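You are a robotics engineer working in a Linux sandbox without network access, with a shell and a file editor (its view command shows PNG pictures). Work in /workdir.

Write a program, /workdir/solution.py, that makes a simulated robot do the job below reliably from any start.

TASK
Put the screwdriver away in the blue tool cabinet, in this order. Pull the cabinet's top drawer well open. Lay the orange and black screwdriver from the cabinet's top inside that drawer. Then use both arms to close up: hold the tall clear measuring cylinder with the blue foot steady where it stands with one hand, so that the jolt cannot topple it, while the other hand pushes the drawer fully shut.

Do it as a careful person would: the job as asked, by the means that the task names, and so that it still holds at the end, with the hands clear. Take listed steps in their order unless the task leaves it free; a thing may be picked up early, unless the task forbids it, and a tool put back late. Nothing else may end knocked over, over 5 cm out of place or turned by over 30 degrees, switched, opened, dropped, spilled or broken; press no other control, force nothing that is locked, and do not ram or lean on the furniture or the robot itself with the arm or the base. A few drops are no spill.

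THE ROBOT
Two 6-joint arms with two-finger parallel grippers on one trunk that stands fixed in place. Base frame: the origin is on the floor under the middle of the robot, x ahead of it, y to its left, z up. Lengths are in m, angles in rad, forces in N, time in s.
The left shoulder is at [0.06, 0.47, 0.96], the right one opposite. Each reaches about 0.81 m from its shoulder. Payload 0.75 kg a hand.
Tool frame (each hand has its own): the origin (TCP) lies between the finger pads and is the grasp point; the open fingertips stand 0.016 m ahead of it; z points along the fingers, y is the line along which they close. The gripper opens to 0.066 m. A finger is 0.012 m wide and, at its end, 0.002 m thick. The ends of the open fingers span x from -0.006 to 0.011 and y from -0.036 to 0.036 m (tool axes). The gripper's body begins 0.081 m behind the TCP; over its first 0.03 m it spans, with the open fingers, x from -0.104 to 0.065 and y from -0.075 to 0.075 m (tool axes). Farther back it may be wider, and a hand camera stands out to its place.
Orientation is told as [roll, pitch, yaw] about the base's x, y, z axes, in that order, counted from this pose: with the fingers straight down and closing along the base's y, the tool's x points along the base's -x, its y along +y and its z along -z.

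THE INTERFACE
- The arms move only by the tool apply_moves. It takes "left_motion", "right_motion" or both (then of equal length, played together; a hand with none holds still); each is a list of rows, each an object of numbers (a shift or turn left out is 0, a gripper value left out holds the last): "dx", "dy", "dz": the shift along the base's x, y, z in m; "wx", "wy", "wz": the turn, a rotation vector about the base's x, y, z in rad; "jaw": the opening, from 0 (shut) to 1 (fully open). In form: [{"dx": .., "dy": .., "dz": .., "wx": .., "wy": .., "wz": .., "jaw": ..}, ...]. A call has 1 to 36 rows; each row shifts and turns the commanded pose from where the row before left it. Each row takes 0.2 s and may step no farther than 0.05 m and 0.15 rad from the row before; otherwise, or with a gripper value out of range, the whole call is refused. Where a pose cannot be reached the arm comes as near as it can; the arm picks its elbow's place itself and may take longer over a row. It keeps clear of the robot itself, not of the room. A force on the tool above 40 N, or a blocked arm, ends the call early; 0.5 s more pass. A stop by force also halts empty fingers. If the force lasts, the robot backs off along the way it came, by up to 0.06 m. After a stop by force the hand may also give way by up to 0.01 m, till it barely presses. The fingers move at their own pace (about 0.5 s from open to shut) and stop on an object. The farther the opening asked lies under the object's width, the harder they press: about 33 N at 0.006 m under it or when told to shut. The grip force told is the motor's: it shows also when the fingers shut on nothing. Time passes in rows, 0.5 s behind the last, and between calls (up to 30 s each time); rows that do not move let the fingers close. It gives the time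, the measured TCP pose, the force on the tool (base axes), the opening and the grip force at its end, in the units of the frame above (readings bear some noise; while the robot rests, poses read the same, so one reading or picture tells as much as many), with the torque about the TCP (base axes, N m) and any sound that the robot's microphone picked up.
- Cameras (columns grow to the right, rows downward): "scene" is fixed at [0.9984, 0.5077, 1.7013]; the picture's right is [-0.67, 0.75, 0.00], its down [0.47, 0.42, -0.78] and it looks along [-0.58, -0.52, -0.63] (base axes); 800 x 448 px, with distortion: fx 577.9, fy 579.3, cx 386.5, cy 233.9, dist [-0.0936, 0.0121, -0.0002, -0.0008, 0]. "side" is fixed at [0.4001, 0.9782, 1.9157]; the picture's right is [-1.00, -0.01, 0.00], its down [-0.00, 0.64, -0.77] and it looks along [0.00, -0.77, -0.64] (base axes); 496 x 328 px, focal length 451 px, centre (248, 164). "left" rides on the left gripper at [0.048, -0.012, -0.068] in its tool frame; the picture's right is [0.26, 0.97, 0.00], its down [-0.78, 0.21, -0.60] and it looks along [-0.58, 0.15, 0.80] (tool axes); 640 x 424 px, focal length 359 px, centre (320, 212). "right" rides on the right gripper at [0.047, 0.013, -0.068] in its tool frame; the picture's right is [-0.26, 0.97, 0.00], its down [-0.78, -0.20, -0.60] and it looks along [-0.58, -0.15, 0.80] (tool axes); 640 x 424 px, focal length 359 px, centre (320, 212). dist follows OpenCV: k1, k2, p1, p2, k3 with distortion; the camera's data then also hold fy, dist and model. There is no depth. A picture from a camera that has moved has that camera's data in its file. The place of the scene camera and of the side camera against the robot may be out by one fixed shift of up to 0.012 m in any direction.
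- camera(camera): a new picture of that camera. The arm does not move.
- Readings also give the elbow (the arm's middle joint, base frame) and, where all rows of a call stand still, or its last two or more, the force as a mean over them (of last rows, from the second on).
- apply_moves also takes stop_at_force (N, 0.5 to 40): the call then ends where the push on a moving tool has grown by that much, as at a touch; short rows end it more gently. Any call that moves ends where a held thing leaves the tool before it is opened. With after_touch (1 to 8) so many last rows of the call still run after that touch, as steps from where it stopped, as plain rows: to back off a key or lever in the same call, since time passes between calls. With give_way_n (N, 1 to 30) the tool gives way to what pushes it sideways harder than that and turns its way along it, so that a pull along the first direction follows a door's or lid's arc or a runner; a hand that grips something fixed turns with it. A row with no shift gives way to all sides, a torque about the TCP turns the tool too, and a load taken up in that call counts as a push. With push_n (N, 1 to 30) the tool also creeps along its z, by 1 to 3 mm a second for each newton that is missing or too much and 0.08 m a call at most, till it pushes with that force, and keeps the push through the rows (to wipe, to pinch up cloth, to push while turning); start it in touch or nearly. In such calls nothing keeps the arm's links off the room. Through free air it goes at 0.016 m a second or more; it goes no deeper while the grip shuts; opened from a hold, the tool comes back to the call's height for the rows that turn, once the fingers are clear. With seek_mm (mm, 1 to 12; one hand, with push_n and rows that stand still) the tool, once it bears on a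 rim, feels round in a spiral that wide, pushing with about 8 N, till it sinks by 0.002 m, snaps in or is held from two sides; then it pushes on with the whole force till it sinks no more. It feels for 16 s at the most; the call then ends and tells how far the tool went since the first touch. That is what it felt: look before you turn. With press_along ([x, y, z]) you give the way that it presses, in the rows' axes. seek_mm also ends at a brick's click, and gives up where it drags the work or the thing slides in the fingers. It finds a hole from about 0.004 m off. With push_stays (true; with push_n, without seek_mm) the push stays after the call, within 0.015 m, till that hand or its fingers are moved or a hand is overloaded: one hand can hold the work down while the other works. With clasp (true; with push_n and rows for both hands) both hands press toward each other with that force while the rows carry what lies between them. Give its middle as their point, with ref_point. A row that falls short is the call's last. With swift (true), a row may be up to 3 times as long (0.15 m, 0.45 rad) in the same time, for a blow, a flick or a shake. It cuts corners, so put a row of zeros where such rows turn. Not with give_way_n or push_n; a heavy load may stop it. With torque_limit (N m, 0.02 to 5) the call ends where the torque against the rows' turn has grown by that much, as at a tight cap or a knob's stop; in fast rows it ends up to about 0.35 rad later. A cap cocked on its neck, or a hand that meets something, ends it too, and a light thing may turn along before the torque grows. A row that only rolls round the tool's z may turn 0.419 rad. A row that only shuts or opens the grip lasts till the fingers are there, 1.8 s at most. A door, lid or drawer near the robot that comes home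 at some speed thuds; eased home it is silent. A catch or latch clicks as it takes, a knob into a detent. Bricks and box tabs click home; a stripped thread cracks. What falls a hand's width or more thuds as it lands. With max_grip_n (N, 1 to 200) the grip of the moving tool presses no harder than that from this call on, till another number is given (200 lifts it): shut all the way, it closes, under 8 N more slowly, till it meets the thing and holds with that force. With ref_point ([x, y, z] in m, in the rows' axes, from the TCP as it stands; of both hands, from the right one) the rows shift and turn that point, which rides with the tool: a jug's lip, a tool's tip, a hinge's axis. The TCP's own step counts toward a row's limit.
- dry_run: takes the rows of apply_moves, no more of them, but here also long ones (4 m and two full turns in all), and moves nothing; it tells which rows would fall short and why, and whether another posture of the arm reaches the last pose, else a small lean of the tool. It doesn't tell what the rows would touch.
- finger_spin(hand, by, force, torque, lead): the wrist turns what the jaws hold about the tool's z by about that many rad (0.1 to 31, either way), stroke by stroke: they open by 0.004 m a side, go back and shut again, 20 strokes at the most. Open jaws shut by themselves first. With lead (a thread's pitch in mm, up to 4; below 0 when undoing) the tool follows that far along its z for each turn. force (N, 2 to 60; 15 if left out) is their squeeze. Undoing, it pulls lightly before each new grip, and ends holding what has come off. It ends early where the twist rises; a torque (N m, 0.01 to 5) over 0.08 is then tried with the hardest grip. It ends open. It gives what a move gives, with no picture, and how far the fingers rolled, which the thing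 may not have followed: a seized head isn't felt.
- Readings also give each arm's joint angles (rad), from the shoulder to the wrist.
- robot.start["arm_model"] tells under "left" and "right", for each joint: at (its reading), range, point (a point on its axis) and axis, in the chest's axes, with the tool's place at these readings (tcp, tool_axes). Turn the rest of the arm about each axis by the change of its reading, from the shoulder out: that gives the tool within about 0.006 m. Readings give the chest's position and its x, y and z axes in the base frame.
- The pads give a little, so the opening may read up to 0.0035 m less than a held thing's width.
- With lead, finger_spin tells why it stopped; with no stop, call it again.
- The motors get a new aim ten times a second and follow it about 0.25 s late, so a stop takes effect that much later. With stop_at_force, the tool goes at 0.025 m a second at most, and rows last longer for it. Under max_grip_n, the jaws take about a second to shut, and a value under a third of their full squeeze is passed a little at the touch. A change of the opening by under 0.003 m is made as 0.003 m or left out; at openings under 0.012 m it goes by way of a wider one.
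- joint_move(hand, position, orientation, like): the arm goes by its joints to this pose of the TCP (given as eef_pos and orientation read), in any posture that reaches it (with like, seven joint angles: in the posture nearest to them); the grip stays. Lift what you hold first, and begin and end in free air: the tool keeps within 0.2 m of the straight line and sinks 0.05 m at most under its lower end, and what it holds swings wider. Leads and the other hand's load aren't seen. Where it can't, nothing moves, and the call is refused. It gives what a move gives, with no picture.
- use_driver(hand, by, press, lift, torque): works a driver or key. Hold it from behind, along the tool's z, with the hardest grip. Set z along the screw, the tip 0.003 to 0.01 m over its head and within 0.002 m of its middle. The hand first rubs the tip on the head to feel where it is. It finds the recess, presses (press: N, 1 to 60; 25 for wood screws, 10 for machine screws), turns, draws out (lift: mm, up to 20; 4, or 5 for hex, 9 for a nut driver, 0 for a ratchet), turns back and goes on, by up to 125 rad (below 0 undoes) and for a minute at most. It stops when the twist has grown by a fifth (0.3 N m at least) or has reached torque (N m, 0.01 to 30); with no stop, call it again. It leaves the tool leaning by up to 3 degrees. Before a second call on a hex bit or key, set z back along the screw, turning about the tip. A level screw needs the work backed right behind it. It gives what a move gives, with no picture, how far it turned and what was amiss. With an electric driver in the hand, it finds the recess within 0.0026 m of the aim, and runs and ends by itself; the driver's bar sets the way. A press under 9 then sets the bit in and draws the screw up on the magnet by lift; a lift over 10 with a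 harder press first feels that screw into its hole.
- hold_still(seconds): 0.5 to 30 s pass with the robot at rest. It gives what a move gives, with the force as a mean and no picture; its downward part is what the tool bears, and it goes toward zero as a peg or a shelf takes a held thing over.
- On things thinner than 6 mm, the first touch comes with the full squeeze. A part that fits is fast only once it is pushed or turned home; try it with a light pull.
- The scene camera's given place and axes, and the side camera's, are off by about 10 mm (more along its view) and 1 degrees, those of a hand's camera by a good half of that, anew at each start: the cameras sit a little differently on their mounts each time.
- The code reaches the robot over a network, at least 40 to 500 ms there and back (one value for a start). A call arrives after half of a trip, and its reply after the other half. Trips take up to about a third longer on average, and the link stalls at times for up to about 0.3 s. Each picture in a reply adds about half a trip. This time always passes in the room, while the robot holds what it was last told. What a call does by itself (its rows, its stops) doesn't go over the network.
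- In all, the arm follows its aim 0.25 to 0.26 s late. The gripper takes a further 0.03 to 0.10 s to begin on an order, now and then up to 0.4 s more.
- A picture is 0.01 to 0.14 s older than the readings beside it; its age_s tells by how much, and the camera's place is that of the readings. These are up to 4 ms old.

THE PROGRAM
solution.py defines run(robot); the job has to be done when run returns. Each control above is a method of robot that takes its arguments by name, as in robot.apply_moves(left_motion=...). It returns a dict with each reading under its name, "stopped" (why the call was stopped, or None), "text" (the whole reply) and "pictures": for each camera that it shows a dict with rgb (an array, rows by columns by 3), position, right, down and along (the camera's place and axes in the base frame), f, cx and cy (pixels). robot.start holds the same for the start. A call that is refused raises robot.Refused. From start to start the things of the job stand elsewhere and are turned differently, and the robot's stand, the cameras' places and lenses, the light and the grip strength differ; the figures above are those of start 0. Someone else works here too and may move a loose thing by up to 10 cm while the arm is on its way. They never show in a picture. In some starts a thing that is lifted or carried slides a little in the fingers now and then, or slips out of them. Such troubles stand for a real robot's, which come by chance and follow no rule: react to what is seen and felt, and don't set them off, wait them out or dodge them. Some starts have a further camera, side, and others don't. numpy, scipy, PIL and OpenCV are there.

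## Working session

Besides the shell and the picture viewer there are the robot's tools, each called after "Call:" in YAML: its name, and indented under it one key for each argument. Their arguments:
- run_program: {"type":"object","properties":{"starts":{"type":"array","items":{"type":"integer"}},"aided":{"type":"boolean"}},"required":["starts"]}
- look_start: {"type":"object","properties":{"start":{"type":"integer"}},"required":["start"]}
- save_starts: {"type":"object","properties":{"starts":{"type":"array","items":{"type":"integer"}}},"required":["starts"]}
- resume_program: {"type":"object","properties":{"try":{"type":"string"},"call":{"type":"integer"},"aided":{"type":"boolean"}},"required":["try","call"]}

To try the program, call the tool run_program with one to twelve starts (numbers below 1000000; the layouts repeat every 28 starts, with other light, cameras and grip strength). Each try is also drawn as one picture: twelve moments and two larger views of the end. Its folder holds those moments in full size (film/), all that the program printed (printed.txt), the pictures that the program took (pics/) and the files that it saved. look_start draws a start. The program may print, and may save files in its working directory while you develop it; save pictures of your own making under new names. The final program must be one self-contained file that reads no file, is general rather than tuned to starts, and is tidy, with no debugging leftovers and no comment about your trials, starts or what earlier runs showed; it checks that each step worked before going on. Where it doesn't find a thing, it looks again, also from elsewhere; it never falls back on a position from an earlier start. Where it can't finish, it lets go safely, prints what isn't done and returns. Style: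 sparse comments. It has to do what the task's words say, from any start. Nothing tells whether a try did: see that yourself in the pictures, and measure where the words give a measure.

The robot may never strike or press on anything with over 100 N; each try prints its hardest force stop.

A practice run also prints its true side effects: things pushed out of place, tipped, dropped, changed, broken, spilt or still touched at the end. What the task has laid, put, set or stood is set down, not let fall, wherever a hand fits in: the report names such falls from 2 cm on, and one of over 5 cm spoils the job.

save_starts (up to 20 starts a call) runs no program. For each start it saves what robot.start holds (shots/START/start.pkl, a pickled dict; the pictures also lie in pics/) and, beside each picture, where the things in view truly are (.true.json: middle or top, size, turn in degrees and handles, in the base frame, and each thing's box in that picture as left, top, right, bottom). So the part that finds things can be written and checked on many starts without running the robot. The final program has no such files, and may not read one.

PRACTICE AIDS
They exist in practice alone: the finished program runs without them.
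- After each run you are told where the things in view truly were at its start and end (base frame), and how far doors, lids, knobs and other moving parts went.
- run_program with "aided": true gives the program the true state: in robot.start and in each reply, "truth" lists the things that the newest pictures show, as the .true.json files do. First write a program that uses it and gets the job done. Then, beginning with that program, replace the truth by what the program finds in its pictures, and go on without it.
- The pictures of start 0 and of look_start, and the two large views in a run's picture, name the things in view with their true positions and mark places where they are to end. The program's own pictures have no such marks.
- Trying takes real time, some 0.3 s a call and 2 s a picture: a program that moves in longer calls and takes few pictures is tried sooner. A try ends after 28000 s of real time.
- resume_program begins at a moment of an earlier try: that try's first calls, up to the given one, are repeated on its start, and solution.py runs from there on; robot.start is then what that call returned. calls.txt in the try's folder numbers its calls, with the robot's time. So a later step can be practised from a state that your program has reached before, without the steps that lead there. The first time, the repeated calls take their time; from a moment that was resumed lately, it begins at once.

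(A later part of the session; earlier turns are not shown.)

```bash
cd /workdir; cat src/a_geom.py src/f_plan.py
```

```text
"""Put the screwdriver into the cabinet's top drawer, then shut it while holding the cylinder."""
import copy
import math
from collections import namedtuple

import cv2
import numpy as np
from scipy.optimize import least_squares
from scipy.spatial.transform import Rotation

UP = np.array([0.0, 0.0, 1.0])
DOWN = np.diag([-1.0, 1.0, -1.0])
DEG = math.pi / 180


class Trouble(Exception):
    """A step that cannot be finished."""


# ---------------------------------------------------------------- geometry

def unit(v):
    v = np.asarray(v, float)
    return v / np.linalg.norm(v, axis=-1, keepdims=True)


def wrap(angle):
    return (angle + math.pi) % (2 * math.pi) - math.pi


def excess(value):
    return np.maximum(value, 0)


def level(angle):
    return np.stack([np.cos(angle), np.sin(angle), np.zeros_like(angle)], -1)


def bearing(v):
    return np.arctan2(v[..., 1], v[..., 0])


def about(i, j, angle):
    """Rotation matrices that turn axis i toward axis j."""
    matrix = np.zeros(np.shape(angle) + (3, 3)) + np.eye(3)
    matrix[..., i, i] = matrix[..., j, j] = np.cos(angle)
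    matrix[..., j, i], matrix[..., i, j] = np.sin(angle), -np.sin(angle)
    return matrix


def rot_x(angle):
    return about(1, 2, angle)


def rot_y(angle):
    return about(2, 0, angle)


def rot_z(angle):
    return about(0, 1, angle)


def inverted(axes):
    return np.swapaxes(axes, -1, -2)


def apply(axes, vectors):
    return (axes @ vectors[..., None])[..., 0]


def turn(vector):
    return cv2.Rodrigues(np.asarray(vector, float))[0]


def turn_between(a, b):
    return Rotation.from_matrix(b @ a.T).as_rotvec()


def aim(heading, dip, roll=0.0):
    """Tool axes for fingers that point `dip` under the horizon."""
    return rot_z(heading) @ rot_y(math.pi / 2 + dip) @ rot_z(roll)


def line(a, b, count):
    return np.linspace(np.asarray(a, float), np.asarray(b, float), count)



def optimise(cost, low, high, seed=None):
    """The cheapest parameters between the bounds, and their cost; with a seed, only near that."""
    random, low, high = np.random.default_rng(0), np.array(low, float), np.array(high, float)
    samples = random.uniform(low, high, (2500, len(low))) if seed is None else np.array([seed])
    for spread in (0.08, 0.04, 0.015) if seed is None else (0.015, 0.015):
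        best = samples[np.argsort(cost(samples))[:12]]
        others = random.choice(best, 300) + random.normal(size=(300, len(low))) * spread * (high - low)
        samples = np.vstack([best, others.clip(low, high)])
    costs = cost(samples)
    return samples[np.argmin(costs)], costs.min()


# ---------------------------------------------------------------- planning

UNFIT = 100
WIDE_OPEN = 0.31
DRIVER_RADII = ((-0.03, -0.01, 0.01, 0.028, 0.045, 0.055, 0.06, TIP), (0.0165, 0.016, 0.014, 0.012, 0.013, 0.011, 0.003, 0.003))
DRIVER_BALLS = np.array([[s, 0, -AXIS_SLOPE * s, np.interp(s, *DRIVER_RADII) - 0.0015] for s in np.linspace(-0.033, 0.155, 9)])
Grasp = namedtuple('Grasp', 'arm choice cost tcp axes width gape postures')


class World:
    """What is known of the cabinet, the things on it and the two arms."""

    def __init__(self, arms):
        self.arms, self.opening = arms, 0.0
        self.cabinet = self.driver = self.cylinder = None

    def other(self, arm):
        return self.arms[arm is self.arms[0]]

    def boxes(self, opening):
        inner, front = DRAWER_HALF_WIDTH, opening + DRAWER_FRONT
        return [((BACK, -HALF_WIDTH, 0), (FACE, HALF_WIDTH, TOP)),
                ((FACE - RIM_WIDTH, -HALF_WIDTH, 0), (FACE, HALF_WIDTH, TOP + 0.011)),
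                ((BACK, HALF_WIDTH, 0), (FACE, 0.42, 0.92)),
                ((FACE, 0.27, PULL_TOP), (0, 0.31, 0.955)),
                ((FACE, -inner, 0), (0, inner, 0.833)),
                ((BACK, -0.325, 0.835), (front, 0.325, DRAWER_FLOOR)),
                ((BACK, inner, 0.835), (front, 0.325, 0.915)),
                ((BACK, -0.325, 0.835), (front, -inner, 0.915)),
                ((front, -0.325, 0.835), (opening + PULL_ROOT, 0.325, PULL_TOP)),
                ((front, -inner, 0.9), (opening, inner, PULL_TOP))]

    def gaps(self, arm, q, width, opening=None):
        """For each of the arm's balls: the gap to the furniture, and that to the cylinder and the other arm."""
        middles, radii = arm.balls(q, width)
        points, other = middles.reshape(-1, 3).T.astype(np.float32), self.other(arm)
        solid, loose = box_gap(points, (-0.3, -0.6, 0), (0.18, 0.6, 0.833)), np.inf
        if self.cabinet:
            own = self.cabinet.to_own(points.T).T.astype(np.float32, order='C')
            for low, high in self.boxes(self.opening if opening is None else opening):
                solid = np.minimum(solid, box_gap(own, low, high))
        if self.cylinder:
            away = np.hypot(*(points[:2] - self.cylinder.pose[:2, None]))
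            for radius, height in ((TUBE_RADIUS, TUBE_HEIGHT), (FOOT_RADIUS, FOOT_HEIGHT)):
                loose = np.minimum(loose, np.hypot(excess(away - radius), excess(points[2] - TOP - height)))
        elbow, wrist, tcp, _ = other.chain(other.joints)
        for middle, radius in [(p, 0.07) for p in line(elbow, wrist, 5)] + [(0.5 * (wrist + tcp), 0.125), (tcp, 0.05)]:
            loose = np.minimum(loose, box_gap(points, middle, middle) - radius)
        return [gap.reshape(middles.shape[:-1]) - radii for gap in (solid, loose)]

    def strain(self, arm, q, width, opening=None, fingers_free=True):
        """How awkward each posture is; UNFIT or more where it cannot be used."""
        beyond = np.sum(excess(LOWEST - q) + excess(q - HIGHEST), -1)
        cost, fit = UNFIT * (2 + beyond), beyond == 0
        q = q[fit]
        solid, loose = self.gaps(arm, q, np.broadcast_to(width, fit.shape)[fit], opening)
        loose = loose[:, 0 if fingers_free else FINGER_BALLS:].min(1, initial=1)
        clash = excess(-0.0009 - solid.min(1, initial=1)) + excess(0.008 - loose)
        cost[fit] = (UNFIT * (clash > 0) + 3000 * clash + (excess(0.05 - loose) / 0.025) ** 2
                     + (excess(0.02 - solid[:, FINGER_BALLS:FINGER_BALLS + 20].min(1, initial=1)) / 0.015) ** 2
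                     + (excess(0.9 - q[:, 2]) / 0.45) ** 2 + (excess(0.4 - abs(q[:, 4])) / 0.12) ** 2
                     + np.sum(excess(abs(q[:, [3, 5]]) - 2.6), 1))
        return cost

    def route(self, arm, goal):
        """Postures, the goal last, between which the joints can swing clear of everything."""
        start, random = arm.joints, np.random.default_rng(0)
        ends = np.array([start, goal])
        end_gaps, end_points = np.minimum(*self.gaps(arm, ends, arm.width)), arm.balls(ends, arm.width)[0]

        def rate(vias):
            corners = np.concatenate([np.tile(start, (len(vias), 1, 1)), vias, np.tile(goal, (len(vias), 1, 1))], 1)
            legs = np.diff(corners, axis=1)
            q = corners[:, :-1, None] + legs[:, :, None] * np.linspace(0.1, 1, 10)[:, None]
            q = q.reshape(len(vias), -1, 6)
            gaps, points = np.minimum(*self.gaps(arm, q, arm.width)), arm.balls(q, arm.width)[0]
            wanted = 0.045
            for gap, point in zip(end_gaps, end_points):
                wanted = np.minimum(wanted, gap + 0.2 * np.linalg.norm(points - point, axis=-1) - 0.003)
            length = np.linalg.norm(legs * [1, 1, 0.7, 0.4, 0.4, 0.2], axis=2).sum(1)
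            return excess(wanted - gaps).max((1, 2)), length

        vias = line(start, goal, 4)[None, 1:3]
        if rate(vias)[0][0] == 0:
            return [goal]
        low, high = LOWEST.copy(), HIGHEST.copy()
        if start[4] * goal[4] > 0:
            (low if goal[4] > 0 else high)[4] = 0.3 * np.sign(goal[4])
        vias = start + random.uniform((0, 0.4), (0.6, 1), (150, 2))[..., None] * (goal - start)
        for spread in (1.0, 0.5, 0.3, 0.15):
            others = random.choice(vias, 150) + random.normal(size=(150, 2, 6)) * random.uniform(0, 0.5 * spread, (150, 1, 1))
            vias = np.vstack([vias[:6], others.clip(low, high)])
            lack, length = rate(vias)
            vias = vias[np.argsort(150 * lack + length)[:6]]
        if rate(vias[:1])[0][0] > 0.03:
            raise Trouble(f'the {arm.name} arm has no clear way')
        return [*vias[0], goal]


def box_gap(points, low, high):
    """Distance of points, given as rows of x, y and z, from a box; below 0 inside."""
    x, y, z = (np.maximum(float(a) - p, p - float(b)) for p, a, b in zip(points, low, high))
    return np.sqrt(excess(x) ** 2 + excess(y) ** 2 + excess(z) ** 2) + np.minimum(np.maximum(np.maximum(x, y), z), 0)


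def jumps(postures):
    """UNFIT where a joint would have to leap between postures that follow each other."""
    return UNFIT * np.any(abs(np.diff(postures, axis=0)) > 1.2, axis=(0, 2))


def plan_lookout(world, arm, point):
    """A posture near the shoulder from which the hand's camera sees the point."""
    heading, far = bearing(point - arm.shoulder), math.dist(point[:2], arm.shoulder[:2])
    out, height = np.array([(0.25, 0.48), (0.27, 0.43), (0.28, 0.37), (0.2, 0.37), (0.2, 0.3)]).T
    axes = aim(heading, np.clip(np.arctan2(arm.shoulder[2] + height - 0.13 - point[2], far - out - 0.05) + 25 * DEG, 0.9, 1.8))
    q = arm.solve(arm.shoulder + np.outer(out, level(heading)) + np.outer(height, UP) + HAND * axes[..., 2], axes, 1)
    return q[np.argmin(world.strain(arm, q, FULL_JAW) - height)]


def plan_pull(world, arm, width):
    """Where along the pull, and how turned, a hand can go all the way between shut and open."""
    cabinet = world.cabinet

    def lay_out(choices):
        place, slant, dip, roll, branch = choices.T
        axes = aim(cabinet.yaw + math.pi + slant, dip, np.copysign(math.pi / 2, roll))
        tcp = cabinet.to_base(np.outer(place, [0, 1, 0]) + PULL_HEIGHT * UP)
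        stages = [(0, -0.008), (0, 0.06), (0.1, 0.1), (0.2, 0.2), (WIDE_OPEN, WIDE_OPEN), (WIDE_OPEN, WIDE_OPEN + 0.05)]
        q = np.array([arm.solve(tcp + out * cabinet.out, axes, np.sign(branch)) for _, out in stages])
        cost = np.max([world.strain(arm, p, width, opening) for p, (opening, _) in zip(q, stages)], 0) + jumps(q)
        cost += (slant / 0.25) ** 2 + ((dip - 10 * DEG) / 0.1) ** 2 + (place / 0.25) ** 2
        return cost + 0.3 * np.ptp(q, axis=0).sum(1) + 0.05 * abs(q[1] - arm.joints).sum(1), tcp, axes, q

    choice, cost = optimise(lambda c: lay_out(c)[0], (-0.24, -0.4, 0.05, -1, -1), (0.2, 0.4, 0.4, 1, 1))
    _, tcp, axes, q = lay_out(choice[None])
    return Grasp(arm, choice, cost, tcp[0], axes[0], 0.025, width, q[:, 0])


def driver_grip(lean, tilt, facing):
    """Tool axes in the screwdriver's own, leaning along it and tilted round it."""
    return rot_x(tilt) @ rot_y(lean) @ DOWN @ rot_z(np.where(facing > 0, 0, math.pi))


def plan_pick(world, arm, seed=None):
    """The best grip of this hand on the screwdriver; its postures are afar, near, touching and holding."""
    (x, y, yaw), surface, _ = world.driver

    def lay_out(choices):
        station, lean, tilt, facing, depth, play = choices.T
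        width = 2 * np.interp(station, *DRIVER_RADII)
        gape = np.minimum(width + play, FULL_JAW)
        axes = rot_z(yaw) @ driver_grip(lean, tilt, facing)
        spot = [x, y, 0] + np.outer(station, level(yaw)) + np.outer(surface + AXIS_HEIGHT - AXIS_SLOPE * station, UP)
        ahead, tcp = axes[..., 2], spot - depth[:, None] * axes[..., 2]
        touch = tcp + np.outer((gape - width) / 2 * abs(np.sin(tilt)), UP)
        q = np.array([arm.solve(touch - 0.1 * ahead, axes, 1, span=0.595), arm.solve(touch - 0.04 * ahead, axes, 1),
                      arm.solve(touch, axes, 1), arm.solve(tcp, axes, 1)])
        cost = np.max([world.strain(arm, p, w) for p, w in zip(q, (gape, gape, gape, width))], 0) + jumps(q)
        camera = (tcp + apply(axes, arm.palm[0, :3]) - [x, y, surface + AXIS_HEIGHT]) @ rot_z(yaw)
        room = np.linalg.norm(camera[:, None] - DRIVER_BALLS[:, :3], axis=2) - DRIVER_BALLS[:, 3] - PALM[0, 3]
        cost += (excess(0.012 - room.min(1)) / 0.004) ** 2
        cost += np.interp(station, (-0.02, 0.008, 0.025, 0.045, 0.052, 0.069, 0.075, 0.14), (0.6, 0, 0.1, 0.6, 30, 30, 2, 5))
        cost += (lean / 1.0) ** 2 + (tilt / 0.6) ** 2 + (excess(depth - 0.004) / 0.005) ** 2 + ((0.036 - play) / 0.015) ** 2
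        return cost + 0.1 * abs(q[0, :, 5] - arm.joints[5]), tcp, axes, width, gape, q

    bounds = (-0.02, -1.05, -0.95, -1, 0.003, 0.018), (0.14, 1.05, 0.95, 1, 0.012, 0.036)
    choice, cost = optimise(lambda c: lay_out(c)[0], *bounds, seed)
    _, tcp, axes, width, gape, q = lay_out(choice[None])
    return Grasp(arm, choice, cost, tcp[0], axes[0], width[0], gape[0], q[:, 0])


def plan_lay(world, grasp):
    """Where in the drawer the screwdriver, so held, can be laid; its postures are above, half way and down."""
    arm, cabinet, (station, lean, _, facing, depth, _) = grasp.arm, world.cabinet, grasp.choice
    far_wall = world.opening + DRAWER_FRONT

    def lay_out(choices):
        x, y, yaw, tilt = choices.T
        axes = rot_z(yaw) @ driver_grip(lean, tilt, facing)
        handle = cabinet.to_base(np.c_[x, y, np.full(len(x), DRAWER_FLOOR + AXIS_HEIGHT - AXIS_SLOPE * station)])
        tcp = handle + station * level(yaw) - depth * axes[..., 2]
        q = np.array([arm.solve(tcp + rise * UP, axes, 1) for rise in (0.15, 0.075, 0.001)])
        cost = np.max([world.strain(arm, p, grasp.gape) for p in q[:2]] + [world.strain(arm, q[2], grasp.width)], 0) + jumps(q)
        ends = cabinet.to_own([handle + s * level(yaw) for s in (BUTT, TIP)])
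        room = np.min([ends[..., 0] - FACE, far_wall - ends[..., 0], DRAWER_HALF_WIDTH - abs(ends[..., 1])], axis=(0, 1))
        cost += UNFIT * (room < 0.025) + (excess(0.08 - room) / 0.035) ** 2 + (tilt / 0.4) ** 2
        return cost + 0.3 * abs(q[0] - grasp.postures[-1]) @ [1, 1, 0.5, 0.5, 0.5, 0.5], tcp, axes, q

    choice, cost = optimise(lambda c: lay_out(c)[0], (FACE, -0.28, -3.2, -0.8), (far_wall, 0.28, 3.2, 0.8))
    _, tcp, axes, q = lay_out(choice[None])
    return Grasp(arm, choice, cost, tcp[0], axes[0], grasp.width, grasp.gape, q[:, 0])


def plan_hold(world, arm, seed=None):
    """A grip on the cylinder's tube from the side, the camera on top; its postures are afar, near and holding."""
    foot = np.r_[world.cylinder.pose[:2], TOP]

    def lay_out(choices):
        slant, dip, height, branch = choices.T
        axes = aim(bearing(foot - arm.shoulder) + slant, dip, math.pi)
        tcp = foot + np.outer(height, UP) + 0.003 * axes[..., 2]
        q = np.array([arm.solve(tcp - back * axes[..., 2], axes, np.sign(branch)) for back in (0.13, 0.065, 0)])
        cost = np.max([world.strain(arm, p, FULL_JAW, fingers_free=False) for p in q], 0) + jumps(q)
        cost += (slant / 1.2) ** 2 + (dip / 0.4) ** 2 + ((height - 0.14) / 0.04) ** 2
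        return cost + 0.3 * np.ptp(q, axis=0).sum(1) + 0.05 * abs(q[0] - arm.joints).sum(1), tcp, axes, q

    choice, cost = optimise(lambda c: lay_out(c)[0], (-1, 0, 0.1, -1), (1, 0.35, 0.19, 1), seed)
    _, tcp, axes, q = lay_out(choice[None])
    return Grasp(arm, choice, cost, tcp[0], axes[0], 2 * TUBE_RADIUS, FULL_JAW, q[:, 0])
```

```bash
cd /workdir; cat src/b_view.py src/d_find.py
```

```text
# ---------------------------------------------------------------- pictures

class View:
    """A picture with its camera; `axes` has the rows right, down, along."""

    def __init__(self, picture):
        self.rgb = np.asarray(picture['rgb'])[..., :3].astype(np.float32)
        self.place = np.array(picture['position'], float)
        self.axes = Rotation.from_matrix([picture[k] for k in ('right', 'down', 'along')]).as_matrix()
        self.focal = np.array([picture['f'], picture.get('fy', picture['f'])], float)
        self.centre = np.array([picture['cx'], picture['cy']], float) - 0.5
        self.dist = np.array(picture.get('dist', np.zeros(5)), float)
        self.pivot = self.place.copy()
        self.error, self.weight = np.zeros(6), 1.0
        self.spread = np.array([0.012] * 3 + [1.0 * DEG] * 3)
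        self.free = np.ones(self.rgb.shape[:2], np.float32)
        r, g, b = cv2.split(cv2.GaussianBlur(self.rgb, (0, 0), 0.8))
        self.light = np.log(r + g + b + 15)
        self.blue = (b - r) / (b + r + 16)
        self.orange = (r - g) / (r + g + 16)

    def pixels(self, q):
        """Pixels of points given in the camera's axes; far outside for those it cannot see."""
        depth = np.maximum(q[..., 2], 1e-4)
        x, y = q[..., 0] / depth, q[..., 1] / depth
        k1, k2, p1, p2, k3 = self.dist
        r2 = np.minimum(x * x + y * y, 2.0)
        gain = 1 + r2 * (k1 + r2 * (k2 + r2 * k3))
        x, y = (x * gain + 2 * p1 * x * y + p2 * (r2 + 2 * x * x),
                y * gain + 2 * p2 * x * y + p1 * (r2 + 2 * y * y))
        return np.clip(np.stack([x, y], -1) * self.focal + self.centre, -9000, 9000)

    def pose(self, error=None):
        """The camera's place and axes after a shift and a turn about the pivot."""
        error = self.error if error is None else error
        swing = turn(error[3:])
        return self.pivot + error[:3] + swing @ (self.place - self.pivot), self.axes @ swing.T

    def project(self, points, error=None):
        place, axes = self.pose(error)
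        return self.pixels((np.asarray(points) - place) @ axes.T)

    def on_plane(self, pixels, height):
        flat = (np.asarray(pixels, float).reshape(-1, 1, 2) - self.centre) / self.focal
        flat = cv2.undistortPoints(flat, np.eye(3), self.dist).reshape(-1, 2)
        place, axes = self.pose()
        rays = np.c_[flat, np.ones(len(flat))] @ axes
        return place + rays * ((height - place[2]) / np.minimum(rays[:, 2], -1e-3))[:, None]

    def sees(self, points):
        return sample(self.free, self.project(points)) > 0.5


def sample(image, pixels):
    """Image values at any array of pixels; 0 outside."""
    flat = np.asarray(pixels, np.float32).reshape(-1, 2)
    padded = np.zeros((len(flat) // 1024 + 1, 1024, 2), np.float32)
    padded.reshape(-1, 2)[:len(flat)] = flat
    values = cv2.remap(image, padded, None, cv2.INTER_LINEAR, borderValue=0)
    return values.reshape(-1)[:len(flat)].reshape(np.shape(pixels)[:-1])


def find_steps(image, free, pixels, normals, reach):
    """Along each normal, the offset and height of the strongest rise in the image."""
    offsets = np.arange(-reach - 2, reach + 2.1, 0.5)
    spots = pixels[:, None] + offsets[:, None] * normals[:, None]
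    values, usable = sample(image, spots), sample(free, spots) > 0.99
    rise = (values[:, 6:] - values[:, :-6]) * (usable[:, 6:] & usable[:, :-6])
    offsets = offsets[3:-3]
    best = np.argmax((rise * (1 - 0.4 * (offsets / reach) ** 2))[:, 1:-1], axis=1) + 1
    before, peak, after = (rise[np.arange(len(rise)), best + k] for k in (-1, 0, 1))
    fine = np.clip((after - before) / np.maximum(2 * (2 * peak - before - after), 1e-6), -1, 1)
    return offsets[best] + 0.5 * fine, peak * (np.minimum(before, after) > 0)


def edge_normals(project, points, tangents, outward):
    """Pixels of edge points, and picture normals that point to the side `outward` leads to."""
    pixels = project(points)
    along = project(points + 1e-3 * tangents) - pixels + 1e-9
    normals = unit(along[:, ::-1] * [1, -1])
    side = np.sum((project(points + 1e-3 * outward) - pixels) * normals, axis=1)
    return pixels, normals * np.where(side < 0, -1, 1)[:, None]



# ---------------------------------------------------------------- the loose things
# A pose on a level surface is (x, y, yaw). The screwdriver's starts in its handle and points to its tip.

AXIS_HEIGHT, AXIS_SLOPE = 0.015, 0.05
BUTT, TIP = -0.047, 0.157
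CAP = ((BUTT, 0), (BUTT, 0.008), (-0.044, 0.013), (-0.038, 0.016), (-0.029, 0.0165))
COLLAR = ((0.033, 0.0125), (0.042, 0.013), (0.051, 0.013), (0.057, 0.009), (0.057, 0.003))
FOOT_RADIUS, FOOT_HEIGHT, TUBE_RADIUS, TUBE_HEIGHT = 0.043, 0.006, 0.021, 0.26


def facets(profiles, count=14):
    """Middles and normals, as long as their area, of the facets of shapes turned about x."""
    angles = np.arange(count) * 2 * math.pi / count
    spokes, along = np.c_[np.zeros(count), np.cos(angles), np.sin(angles)], np.array([1.0, 0, 0])
    middles, normals = [], []
    for profile in profiles:
        for (s0, r0), (s1, r1) in zip(profile, profile[1:]):
            middles.append(along * (s0 + s1) / 2 + spokes * (r0 + r1) / 2)
            normals.append((spokes * (s1 - s0) - along * (r1 - r0)) * math.pi * (r0 + r1) / count)
    return np.vstack(middles), np.vstack(normals)


ORANGE_FACETS = facets((CAP, COLLAR))
Sighting = namedtuple('Sighting', 'pose surface match')


def posed(poses, points, height):
    """Points of a thing in the base frame, for each of many poses."""
    c, s = np.cos(poses[:, 2:]), np.sin(poses[:, 2:])
    x, y, z = np.transpose(points)
    return np.stack([poses[:, :1] + c * x - s * y, poses[:, 1:2] + s * x + c * y, height + z + 0 * c], -1)


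def climb(score, pose, step):
    """The best pose near the given one, and its score."""
    moves = np.stack(np.meshgrid(*[(0, -1, 1)] * 3), -1).reshape(-1, 3) * [1, 1, 20]
    for _ in range(60):
        scores = score(pose + step * moves)
        best = np.argmax(scores)
        pose = pose + step * moves[best]
        step *= 1 if best else 0.5
        if step < 2e-4:
            break
    return pose, scores[best]


def driver_score(view, height):
    """Scores poses by how well the orange ends and the bright shaft match this view; about 1 at best."""
    orange = cv2.GaussianBlur(np.clip((view.orange - 0.17) / 0.06, -1, 1), (0, 0), 1.0) * view.free
    eye, (middles, normals) = view.pose()[0], ORANGE_FACETS
    middles, shaft = (p @ rot_y(AXIS_SLOPE).T for p in (middles, line((0.065, 0, 0), (0.135, 0, 0), 12)))

    def score(poses):
        points = posed(poses, middles, height)
        facing = np.sum(posed(poses * [0, 0, 1], normals, 0) * unit(eye - points), -1).clip(0)
        ends = np.sum(facing * sample(orange, view.project(points)), 1) / 1.25e-3
        spots = [view.project(posed(poses, shaft + [0, side, 0], height)) for side in (0, -0.009, 0.009)]
        on, left, right = (sample(view.light, s) for s in spots)
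        seen = np.prod([sample(view.free, s) for s in spots], 0)
        return ends + 0.5 * np.mean(seen * (on - np.maximum(left, right)).clip(0, 0.4), 1) / 0.4
    return score


def orange_spots(view, cabinet, opening):
    """The places of orange patches, by the height of the surface that they lie on."""
    _, _, stats, middles = cv2.connectedComponentsWithStats(((view.orange > 0.2) & (view.free > 0.5)).astype(np.uint8))
    areas = stats[:, cv2.CC_STAT_AREA]
    middles = middles[[k for k in np.argsort(-areas) if k and areas[k] >= 6]]
    if not len(middles):
        return {}
    high, low = (view.on_plane(middles, surface + AXIS_HEIGHT) for surface in (TOP, DRAWER_FLOOR))
    on_top = cabinet.has_on_top(high)
    return {TOP: high[on_top][:4], DRAWER_FLOOR: low[~on_top & cabinet.has_in_drawer(low, opening)][:4]}


def find_driver(views, cabinet, opening, known=None):
    """The screwdriver on the top or in the drawer, or None; where the views allow it, as already known."""
    spots, fits = [orange_spots(view, cabinet, opening) for view in views], []
    for surface in (TOP, DRAWER_FLOOR):
        scores = [driver_score(view, surface + AXIS_HEIGHT) for view in views]
        starts = np.array([(*(spot - s * level(yaw))[:2], yaw) for found in spots for spot in found.get(surface, ())
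                           for s in (-0.039, 0.045) for yaw in np.arange(72) * 5 * DEG])
        if not len(starts):
            continue

        def total(poses):
            return sum(view.weight * score(poses).clip(-0.1) for view, score in zip(views, scores))

        starts, seeds = starts[np.argsort(-total(starts))], []
        for _ in range(4):
            seeds.append((starts[0], 1.0))
            starts = starts[abs(wrap(starts[:, 2] - starts[0, 2])) > 25 * DEG]
        if known and known.surface == surface:
            seeds.append((known.pose, 1.15))
        for seed, favour in seeds:
            pose, value = climb(total, seed, 0.004)
            fits.append((value * favour, Sighting(pose, surface, sum(score(pose[None])[0].clip(0) for score in scores))))
    best = max(fits, key=lambda fit: fit[0])[1] if fits else None
    return best if best and best.match > 0.45 else None


def foot_score(view):
    """Scores poses by the rise of blue across the outline of the cylinder's six-sided foot; 1 at best."""
    blue = cv2.GaussianBlur(view.blue, (0, 0), 1.0)
    corners = [level(k * 60 * DEG) for k in range(7)]
    outline = np.vstack([line(a, b, 9)[:-1] for a, b in zip(corners, corners[1:])])
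    rings = np.vstack([outline * (FOOT_RADIUS + d) for d in (-0.008, -0.002, 0.002, 0.008)])

    def score(poses):
        spots = view.project(posed(poses, rings, TOP + FOOT_HEIGHT / 2))
        far_in, near_in, near_out, far_out = np.split(sample(blue, spots), 4, axis=1)
        seen = np.prod(np.split(sample(view.free, spots), 4, axis=1), 0)
        return np.mean(seen * (np.tanh((far_in - far_out) / 0.15) + np.tanh((near_in - near_out) / 0.15)), 1) / 2
    return score


def find_cylinder(views, cabinet):
    """The cylinder's foot on the cabinet's top, or None."""
    scores = [foot_score(view) for view in views]
    grid = np.stack(np.meshgrid(np.arange(BACK + 0.04, FACE - 0.035, 0.01), np.arange(-0.3, 0.305, 0.01), [TOP]), -1)
    grid = cabinet.to_base(grid.reshape(-1, 3))
    around = grid + 0.025 * level(np.arange(6) * 60 * DEG)[:, None]
    grid = grid[np.any([np.sum(sample(view.blue, view.project(around)) > 0.07, 0) >= 2 for view in views], 0)]
    if not len(grid):
        return None

    def total(poses):
        return sum(view.weight * score(poses) for view, score in zip(views, scores))

    starts = np.vstack([grid * [1, 1, 0] + [0, 0, yaw * DEG] for yaw in (0, 20, 40)])
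    fits = [climb(total, start, 0.004) for start in starts[np.argsort(-total(starts))[:3]]]
    pose = max(fits, key=lambda fit: fit[1])[0]
    match = sum(score(pose[None])[0] for score in scores)
    return Sighting(pose, TOP, match) if match > 0.3 else None


def has_moved(old, new, distance):
    return old.surface != new.surface or math.dist(old.pose[:2], new.pose[:2]) > distance
```

```bash
cd /workdir; cat src/c_cab.py; ls runs; cat sec.sh
```

```text
def edge_set(edges):
    """Points, tangents and outward directions of edges given as (from, to, outward, count)."""
    rows = [np.c_[line(a, b, n + 2)[1:-1], np.tile(np.r_[unit(np.subtract(b, a)), out], (n, 1))]
            for a, b, out, n in edges]
    return np.split(np.vstack(rows), 3, axis=1)


def distance_to(mask):
    return cv2.distanceTransform((~mask).astype(np.uint8), cv2.DIST_L2, 3)


# ---------------------------------------------------------------- hand cameras

def finger_outline(width, side):
    """Corners of a finger's outline in tool axes: root, three at the tip, root."""
    y = width / 2
    return np.array([[-0.011, y + 0.0028, -0.014], [-0.001, y + 0.0002, 0.016], [0.0086, y + 0.0002, 0.016],
                     [0.0086, y + 0.0024, 0.016], [0.0129, y + 0.0104, -0.004]]) * [1, side, 1]


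def calibrate_mount(view, width):
    """Corrects a view given in tool axes by the dark fingers in it; False if they do not show."""
    edges = []
    for side in (-1, 1):
        c = finger_outline(width, side)
        edges += [(c[0], c[1], (-1, -side, 0), 12), (c[1], c[2], (0, -side, 1), 8), (c[3], c[4], (1, side, 1), 12)]
    points, tangents, outward = edge_set(edges)
    _, normals = edge_normals(view.project, points, tangents, outward)
    steps = np.arange(-0.021, 0.0211, 0.0015)
    shifts = np.stack(np.meshgrid(steps, steps, steps), -1).reshape(-1, 3)
    spots, soft = view.project(points - shifts[:, None]), cv2.GaussianBlur(view.light, (0, 0), 3)
    contrast = (sample(soft, spots + 5 * normals) - sample(soft, spots - 5 * normals)).clip(-1, 1)
    error = np.r_[shifts[np.argmax(contrast.mean(1))], 0, 0, 0]
    spread = np.array([0.008] * 3 + [0.2 * DEG] * 3)
    for reach in (12, 6, 4):
        pixels, normals = edge_normals(lambda p: view.project(p, error), points, tangents, outward)
        offsets, heights = find_steps(view.light, view.free, pixels, normals, reach)
        found, good = pixels + offsets[:, None] * normals, heights > 0.2
        fit = least_squares(lambda e: np.r_[np.sum((view.project(points, e) - found) * normals, 1) * good, e / spread],
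                            error, loss='soft_l1', x_scale=spread)
        error = fit.x
    if np.mean(good & (abs(fit.fun[:-6]) < 2.5)) < 0.75:
        return False
    view.error = error
    return True


def mask_fingers(view, tcp, axes, width):
    for side in (-1, 1):
        c = view.project(tcp + finger_outline(width, side) @ axes.T)
        shape = [c[1] + 900 * unit(c[0] - c[1]), c[1], c[2], c[3], c[3] + 900 * unit(c[4] - c[3])]
        shape = np.array(shape, np.int32)
        cv2.fillPoly(view.free, [shape], 0)
        cv2.polylines(view.free, [shape], True, 0, 13)


# ---------------------------------------------------------------- the cabinet
# Cabinet axes: x out along the drawer's travel, y along its pull, origin under the shut pull's middle.

TOP = 0.960
RIM_TOP, RIM_WIDTH = 0.965, 0.012
FACE, BACK, HALF_WIDTH = -0.033, -0.493, 0.340
PULL_HEIGHT, PULL_TOP, PULL_ROOT = 0.912, 0.926, -0.035
DRAWER_FLOOR, DRAWER_HALF_WIDTH, DRAWER_FRONT = 0.852, 0.300, -0.051


def rim_sides(inset):
    """Ends and outward direction of the four sides of the top, `inset` inside its outline."""
    front, back, half = FACE - inset, BACK + inset, HALF_WIDTH - inset
    return [(np.array(a), np.array(b), np.array(out, float)) for a, b, out in (
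        ((front, -half, 0), (front, half, 0), (1, 0, 0)), ((back, -half, 0), (back, half, 0), (-1, 0, 0)),
        ((front, half, 0), (back, half, 0), (0, 1, 0)), ((front, -half, 0), (back, -half, 0), (0, -1, 0)))]


def rim_ring(inset, height, count):
    return np.vstack([line(a, b, count) for a, b, _ in rim_sides(inset)]) + height * UP


class Cabinet:
    def __init__(self, x, y, yaw):
        self.origin, self.axes = np.array([x, y, 0.0]), rot_z(yaw)
        self.yaw, self.out = yaw, level(yaw)

    def to_base(self, points):
        return self.origin + np.asarray(points) @ self.axes.T

    def to_own(self, points):
        return (np.asarray(points) - self.origin) @ self.axes

    def has_on_top(self, points):
        x, y, _ = self.to_own(points).T
        return (x > BACK) & (x < FACE + 0.005) & (abs(y) < HALF_WIDTH)

    def has_in_drawer(self, points, opening):
        x, y, _ = self.to_own(points).T
        return (x > BACK + opening) & (x < DRAWER_FRONT + opening) & (abs(y) < DRAWER_HALF_WIDTH)

    def rim_edges(self, eye):
        """The rim's edges that are seen from `eye`, in cabinet axes, with the blue on their outward side."""
        eye, edges = self.to_own(eye), []
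        for a, b, out in rim_sides(RIM_WIDTH):
            if (eye - a) @ out < 0:
                lift = RIM_TOP * UP + RIM_WIDTH * out
                edges += [(a + TOP * UP, b + TOP * UP, out, 40), (a + lift, b + lift, -out, 20)]
            else:
                edges.append((a + RIM_TOP * UP, b + RIM_TOP * UP, out, 40))
        return edge_set(edges)


def paint_maps(view):
    """Distances in pixels to the nearest blue paint and to the nearest dark grey."""
    return distance_to(view.blue > 0.17), distance_to((view.blue < 0.1) & (view.light < math.log(400)))


def rim_cost(view, maps, paint_pixels, mat_pixels, limit):
    cost = 0
    for distances, pixels in zip(maps, (paint_pixels, mat_pixels)):
        seen = sample(view.free, pixels)
        cost = cost + (seen * np.minimum(sample(distances, pixels) / limit, 1) + 0.35 * (1 - seen)).mean(-1)
    return cost


def guess_cabinets(view):
    """A few places and turns on the floor at which the rim roughly fits the picture."""
    maps = paint_maps(view)
    paint = rim_ring(RIM_WIDTH / 2, RIM_TOP, 12)
    mat = np.vstack([rim_ring(inset, TOP, 4) for inset in (0.04, 0.15)])
    middle = np.array([(FACE + BACK) / 2, 0, 0])
    grid = np.stack(np.meshgrid(np.arange(0.35, 1.25, 0.025), np.arange(-0.75, 0.76, 0.025), [0]), -1).reshape(-1, 1, 3)
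    fits, guesses = [], []
    for yaw in np.arange(90, 270, 5) * DEG:
        spots = [view.project(grid + (p - middle) @ rot_z(yaw).T) for p in (paint, mat)]
        cost = rim_cost(view, maps, *spots, 14)
        fits += [(cost[k], grid[k, 0], yaw) for k in np.argsort(cost)[:20]]
    for _, centre, yaw in sorted(fits, key=lambda fit: fit[0]):
        yaw += math.pi * (level(yaw) @ centre > 0)
        guess = Cabinet(*(centre - rot_z(yaw) @ middle)[:2], yaw)
        if all(np.linalg.norm(guess.origin - g.origin) + 0.3 * abs(wrap(yaw - g.yaw)) > 0.12 for g in guesses):
            guesses.append(guess)
            if len(guesses) == 4:
                break
    return guesses


def search_view(view, cabinet, spread):
    """Coarse search for the camera error that lays the rim onto the blue in the picture."""
    maps, random = paint_maps(view), np.random.default_rng(0)
    rings = (rim_ring(RIM_WIDTH / 2, RIM_TOP, 20), np.vstack([rim_ring(d, TOP, 12) for d in (0.024, 0.05)]))
    rings = [cabinet.to_base(ring) - view.pivot for ring in rings]
    middle, scatter = view.error, np.diag((1.5 * spread) ** 2)
    for limit in (30, 20, 14, 10, 7, 5, 4):
        errors = random.multivariate_normal(middle, scatter, 700)
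        swings = Rotation.from_rotvec(errors[:, 3:]).as_matrix()
        spots = [view.pixels(((ring - errors[:, None, :3]) @ swings + view.pivot - view.place) @ view.axes.T)
                 for ring in rings]
        cost = rim_cost(view, maps, *spots, limit) + 0.002 * np.sum(((errors - view.error) / spread) ** 2, 1)
        elite = errors[np.argsort(cost)[:50]]
        middle, scatter = elite.mean(0), 1.3 * np.cov(elite.T)
    view.error = middle


def trace_rim(view, cabinet, reach):
    """Rim points with the pixels and normals at which they were found, and how many were in sight."""
    points, tangents, outward = cabinet.rim_edges(view.place)
    pixels, normals = edge_normals(lambda p: view.project(cabinet.to_base(p)), points, tangents, outward)
    offsets, heights = find_steps(view.blue, view.free, pixels, normals, reach)
    good = heights > 0.09
    return points[good], (pixels + offsets[:, None] * normals)[good], normals[good], np.sum(sample(view.free, pixels))


def rim_misfit(view, error, cabinet, trace):
    points, pixels, normals, _ = trace
    return np.sum((view.project(cabinet.to_base(points), error) - pixels) * normals, 1)


def soften(misfit, scale):
    return np.sign(misfit) * np.sqrt(np.log1p((misfit / scale) ** 2)) * 0.6


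def align(view, cabinet, slack=0.0):
    """Corrects the view's camera by the cabinet's rim; False, and unchanged, if the rim does not fit."""
    spread = np.hypot(view.spread, [slack, slack, 0, 0, 0, slack])
    first, best = view.error, (0, None)
    for search in (True, False):
        view.error = first
        if search:
            search_view(view, cabinet, spread)
        for reach in (10, 6, 4, 3):
            trace = trace_rim(view, cabinet, reach)
            view.error = least_squares(
                lambda e: np.r_[soften(rim_misfit(view, e, cabinet, trace), reach / 2.5), (e - first) / spread],
                view.error, x_scale=spread, max_nfev=15).x
        fitting = np.sum(abs(rim_misfit(view, view.error, cabinet, trace)) < 1.5)
        score = fitting - np.sum(((view.error - first) / spread) ** 2)
        if score > best[0] and fitting > max(15, 0.45 * trace[3]):
            best = (score, view.error)
            if fitting > 0.7 * trace[3]:
                break
    view.error = first if best[1] is None else best[1]
    return best[1] is not None


def settle_cabinet(views, cabinet):
    """The cabinet's pose that asks the least error of all these aligned views together."""
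    traces = [trace_rim(view, cabinet, 3) for view in views]
    spread = np.concatenate([view.spread for view in views])

    def misfit(x):
        moved, errors = Cabinet(*x[:3]), x[3:].reshape(-1, 6)
        rims = [soften(rim_misfit(v, e, moved, t), 1.2) for v, e, t in zip(views, errors, traces)]
        return np.concatenate(rims + [x[3:] / spread])

    start = np.concatenate([[*cabinet.origin[:2], cabinet.yaw]] + [view.error for view in views])
    x = least_squares(misfit, start, x_scale=np.r_[[0.01] * 3, spread], max_nfev=60).x
    for view, error in zip(views, x[3:].reshape(-1, 6)):
        view.error = error
    return Cabinet(*x[:3])



def locate_cabinet(views, guesses):
    """Of the guesses, refined, the one whose rim is found best in the views; None if none is found."""
    best = (0, None, None)
    for cabinet in guesses:
        trials = [copy.copy(view) for view in views]
        aligned = [view for view in trials if align(view, cabinet, 0.04)]
        if aligned:
            cabinet = settle_cabinet(aligned, cabinet)
            traces = [(view, trace_rim(view, cabinet, 3)) for view in aligned]
            score = sum(np.sum(abs(rim_misfit(v, v.error, cabinet, t)) < 1.5) - 0.5 * t[3] for v, t in traces)
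            if score > best[0]:
                best = (score, cabinet, aligned)
    return best[1:]


def measure_opening(views, cabinet, low, high):
    """How far the top drawer is out, by the edge between its blue front and its bright pull; None if unseen."""
    openings, total = np.arange(low, high, 0.001), 0
    edge = line((PULL_ROOT, -0.26, PULL_TOP), (PULL_ROOT, 0.26, PULL_TOP), 40)
    for view in views:
        spots = [view.project(cabinet.to_base(edge + (openings + d)[:, None, None] * [1, 0, 0])) for d in (-0.003, 0.003)]
        rise = sample(view.light, spots[1]) - sample(view.light, spots[0])
        fade = sample(view.blue, spots[0]) - sample(view.blue, spots[1])
        seen = sample(view.free, spots[0]) * sample(view.free, spots[1])
        total = total + np.mean(seen * np.tanh(rise.clip(0)) * np.tanh(4 * fade.clip(0)), 1)
    return openings[np.argmax(total)] if np.max(total) > 0.08 else None
003_start16
004_start16
005_start16
006_start1
006_start14
006_start2
006_start26
006_start3
006_start40
006_start43
006_start9
007_start0
007_start10
007_start11
007_start12
007_start13
007_start15
007_start16
007_start4
007_start5
007_start6
007_start7
007_start8
008_start16
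009_start16
010_start0
011_start10
011_start14
011_start16
011_start2
011_start26
011_start9
#!/bin/bash
# sec.sh dir from to : part of a log
awk "/$2/{p=1} p{print} /$3/{if(p&&!/$2/)exit}" $1/log.txt | grep -v "find_cylinder\|cost [23][0-9][0-9]\." | cut -c1-${4:-150}
```

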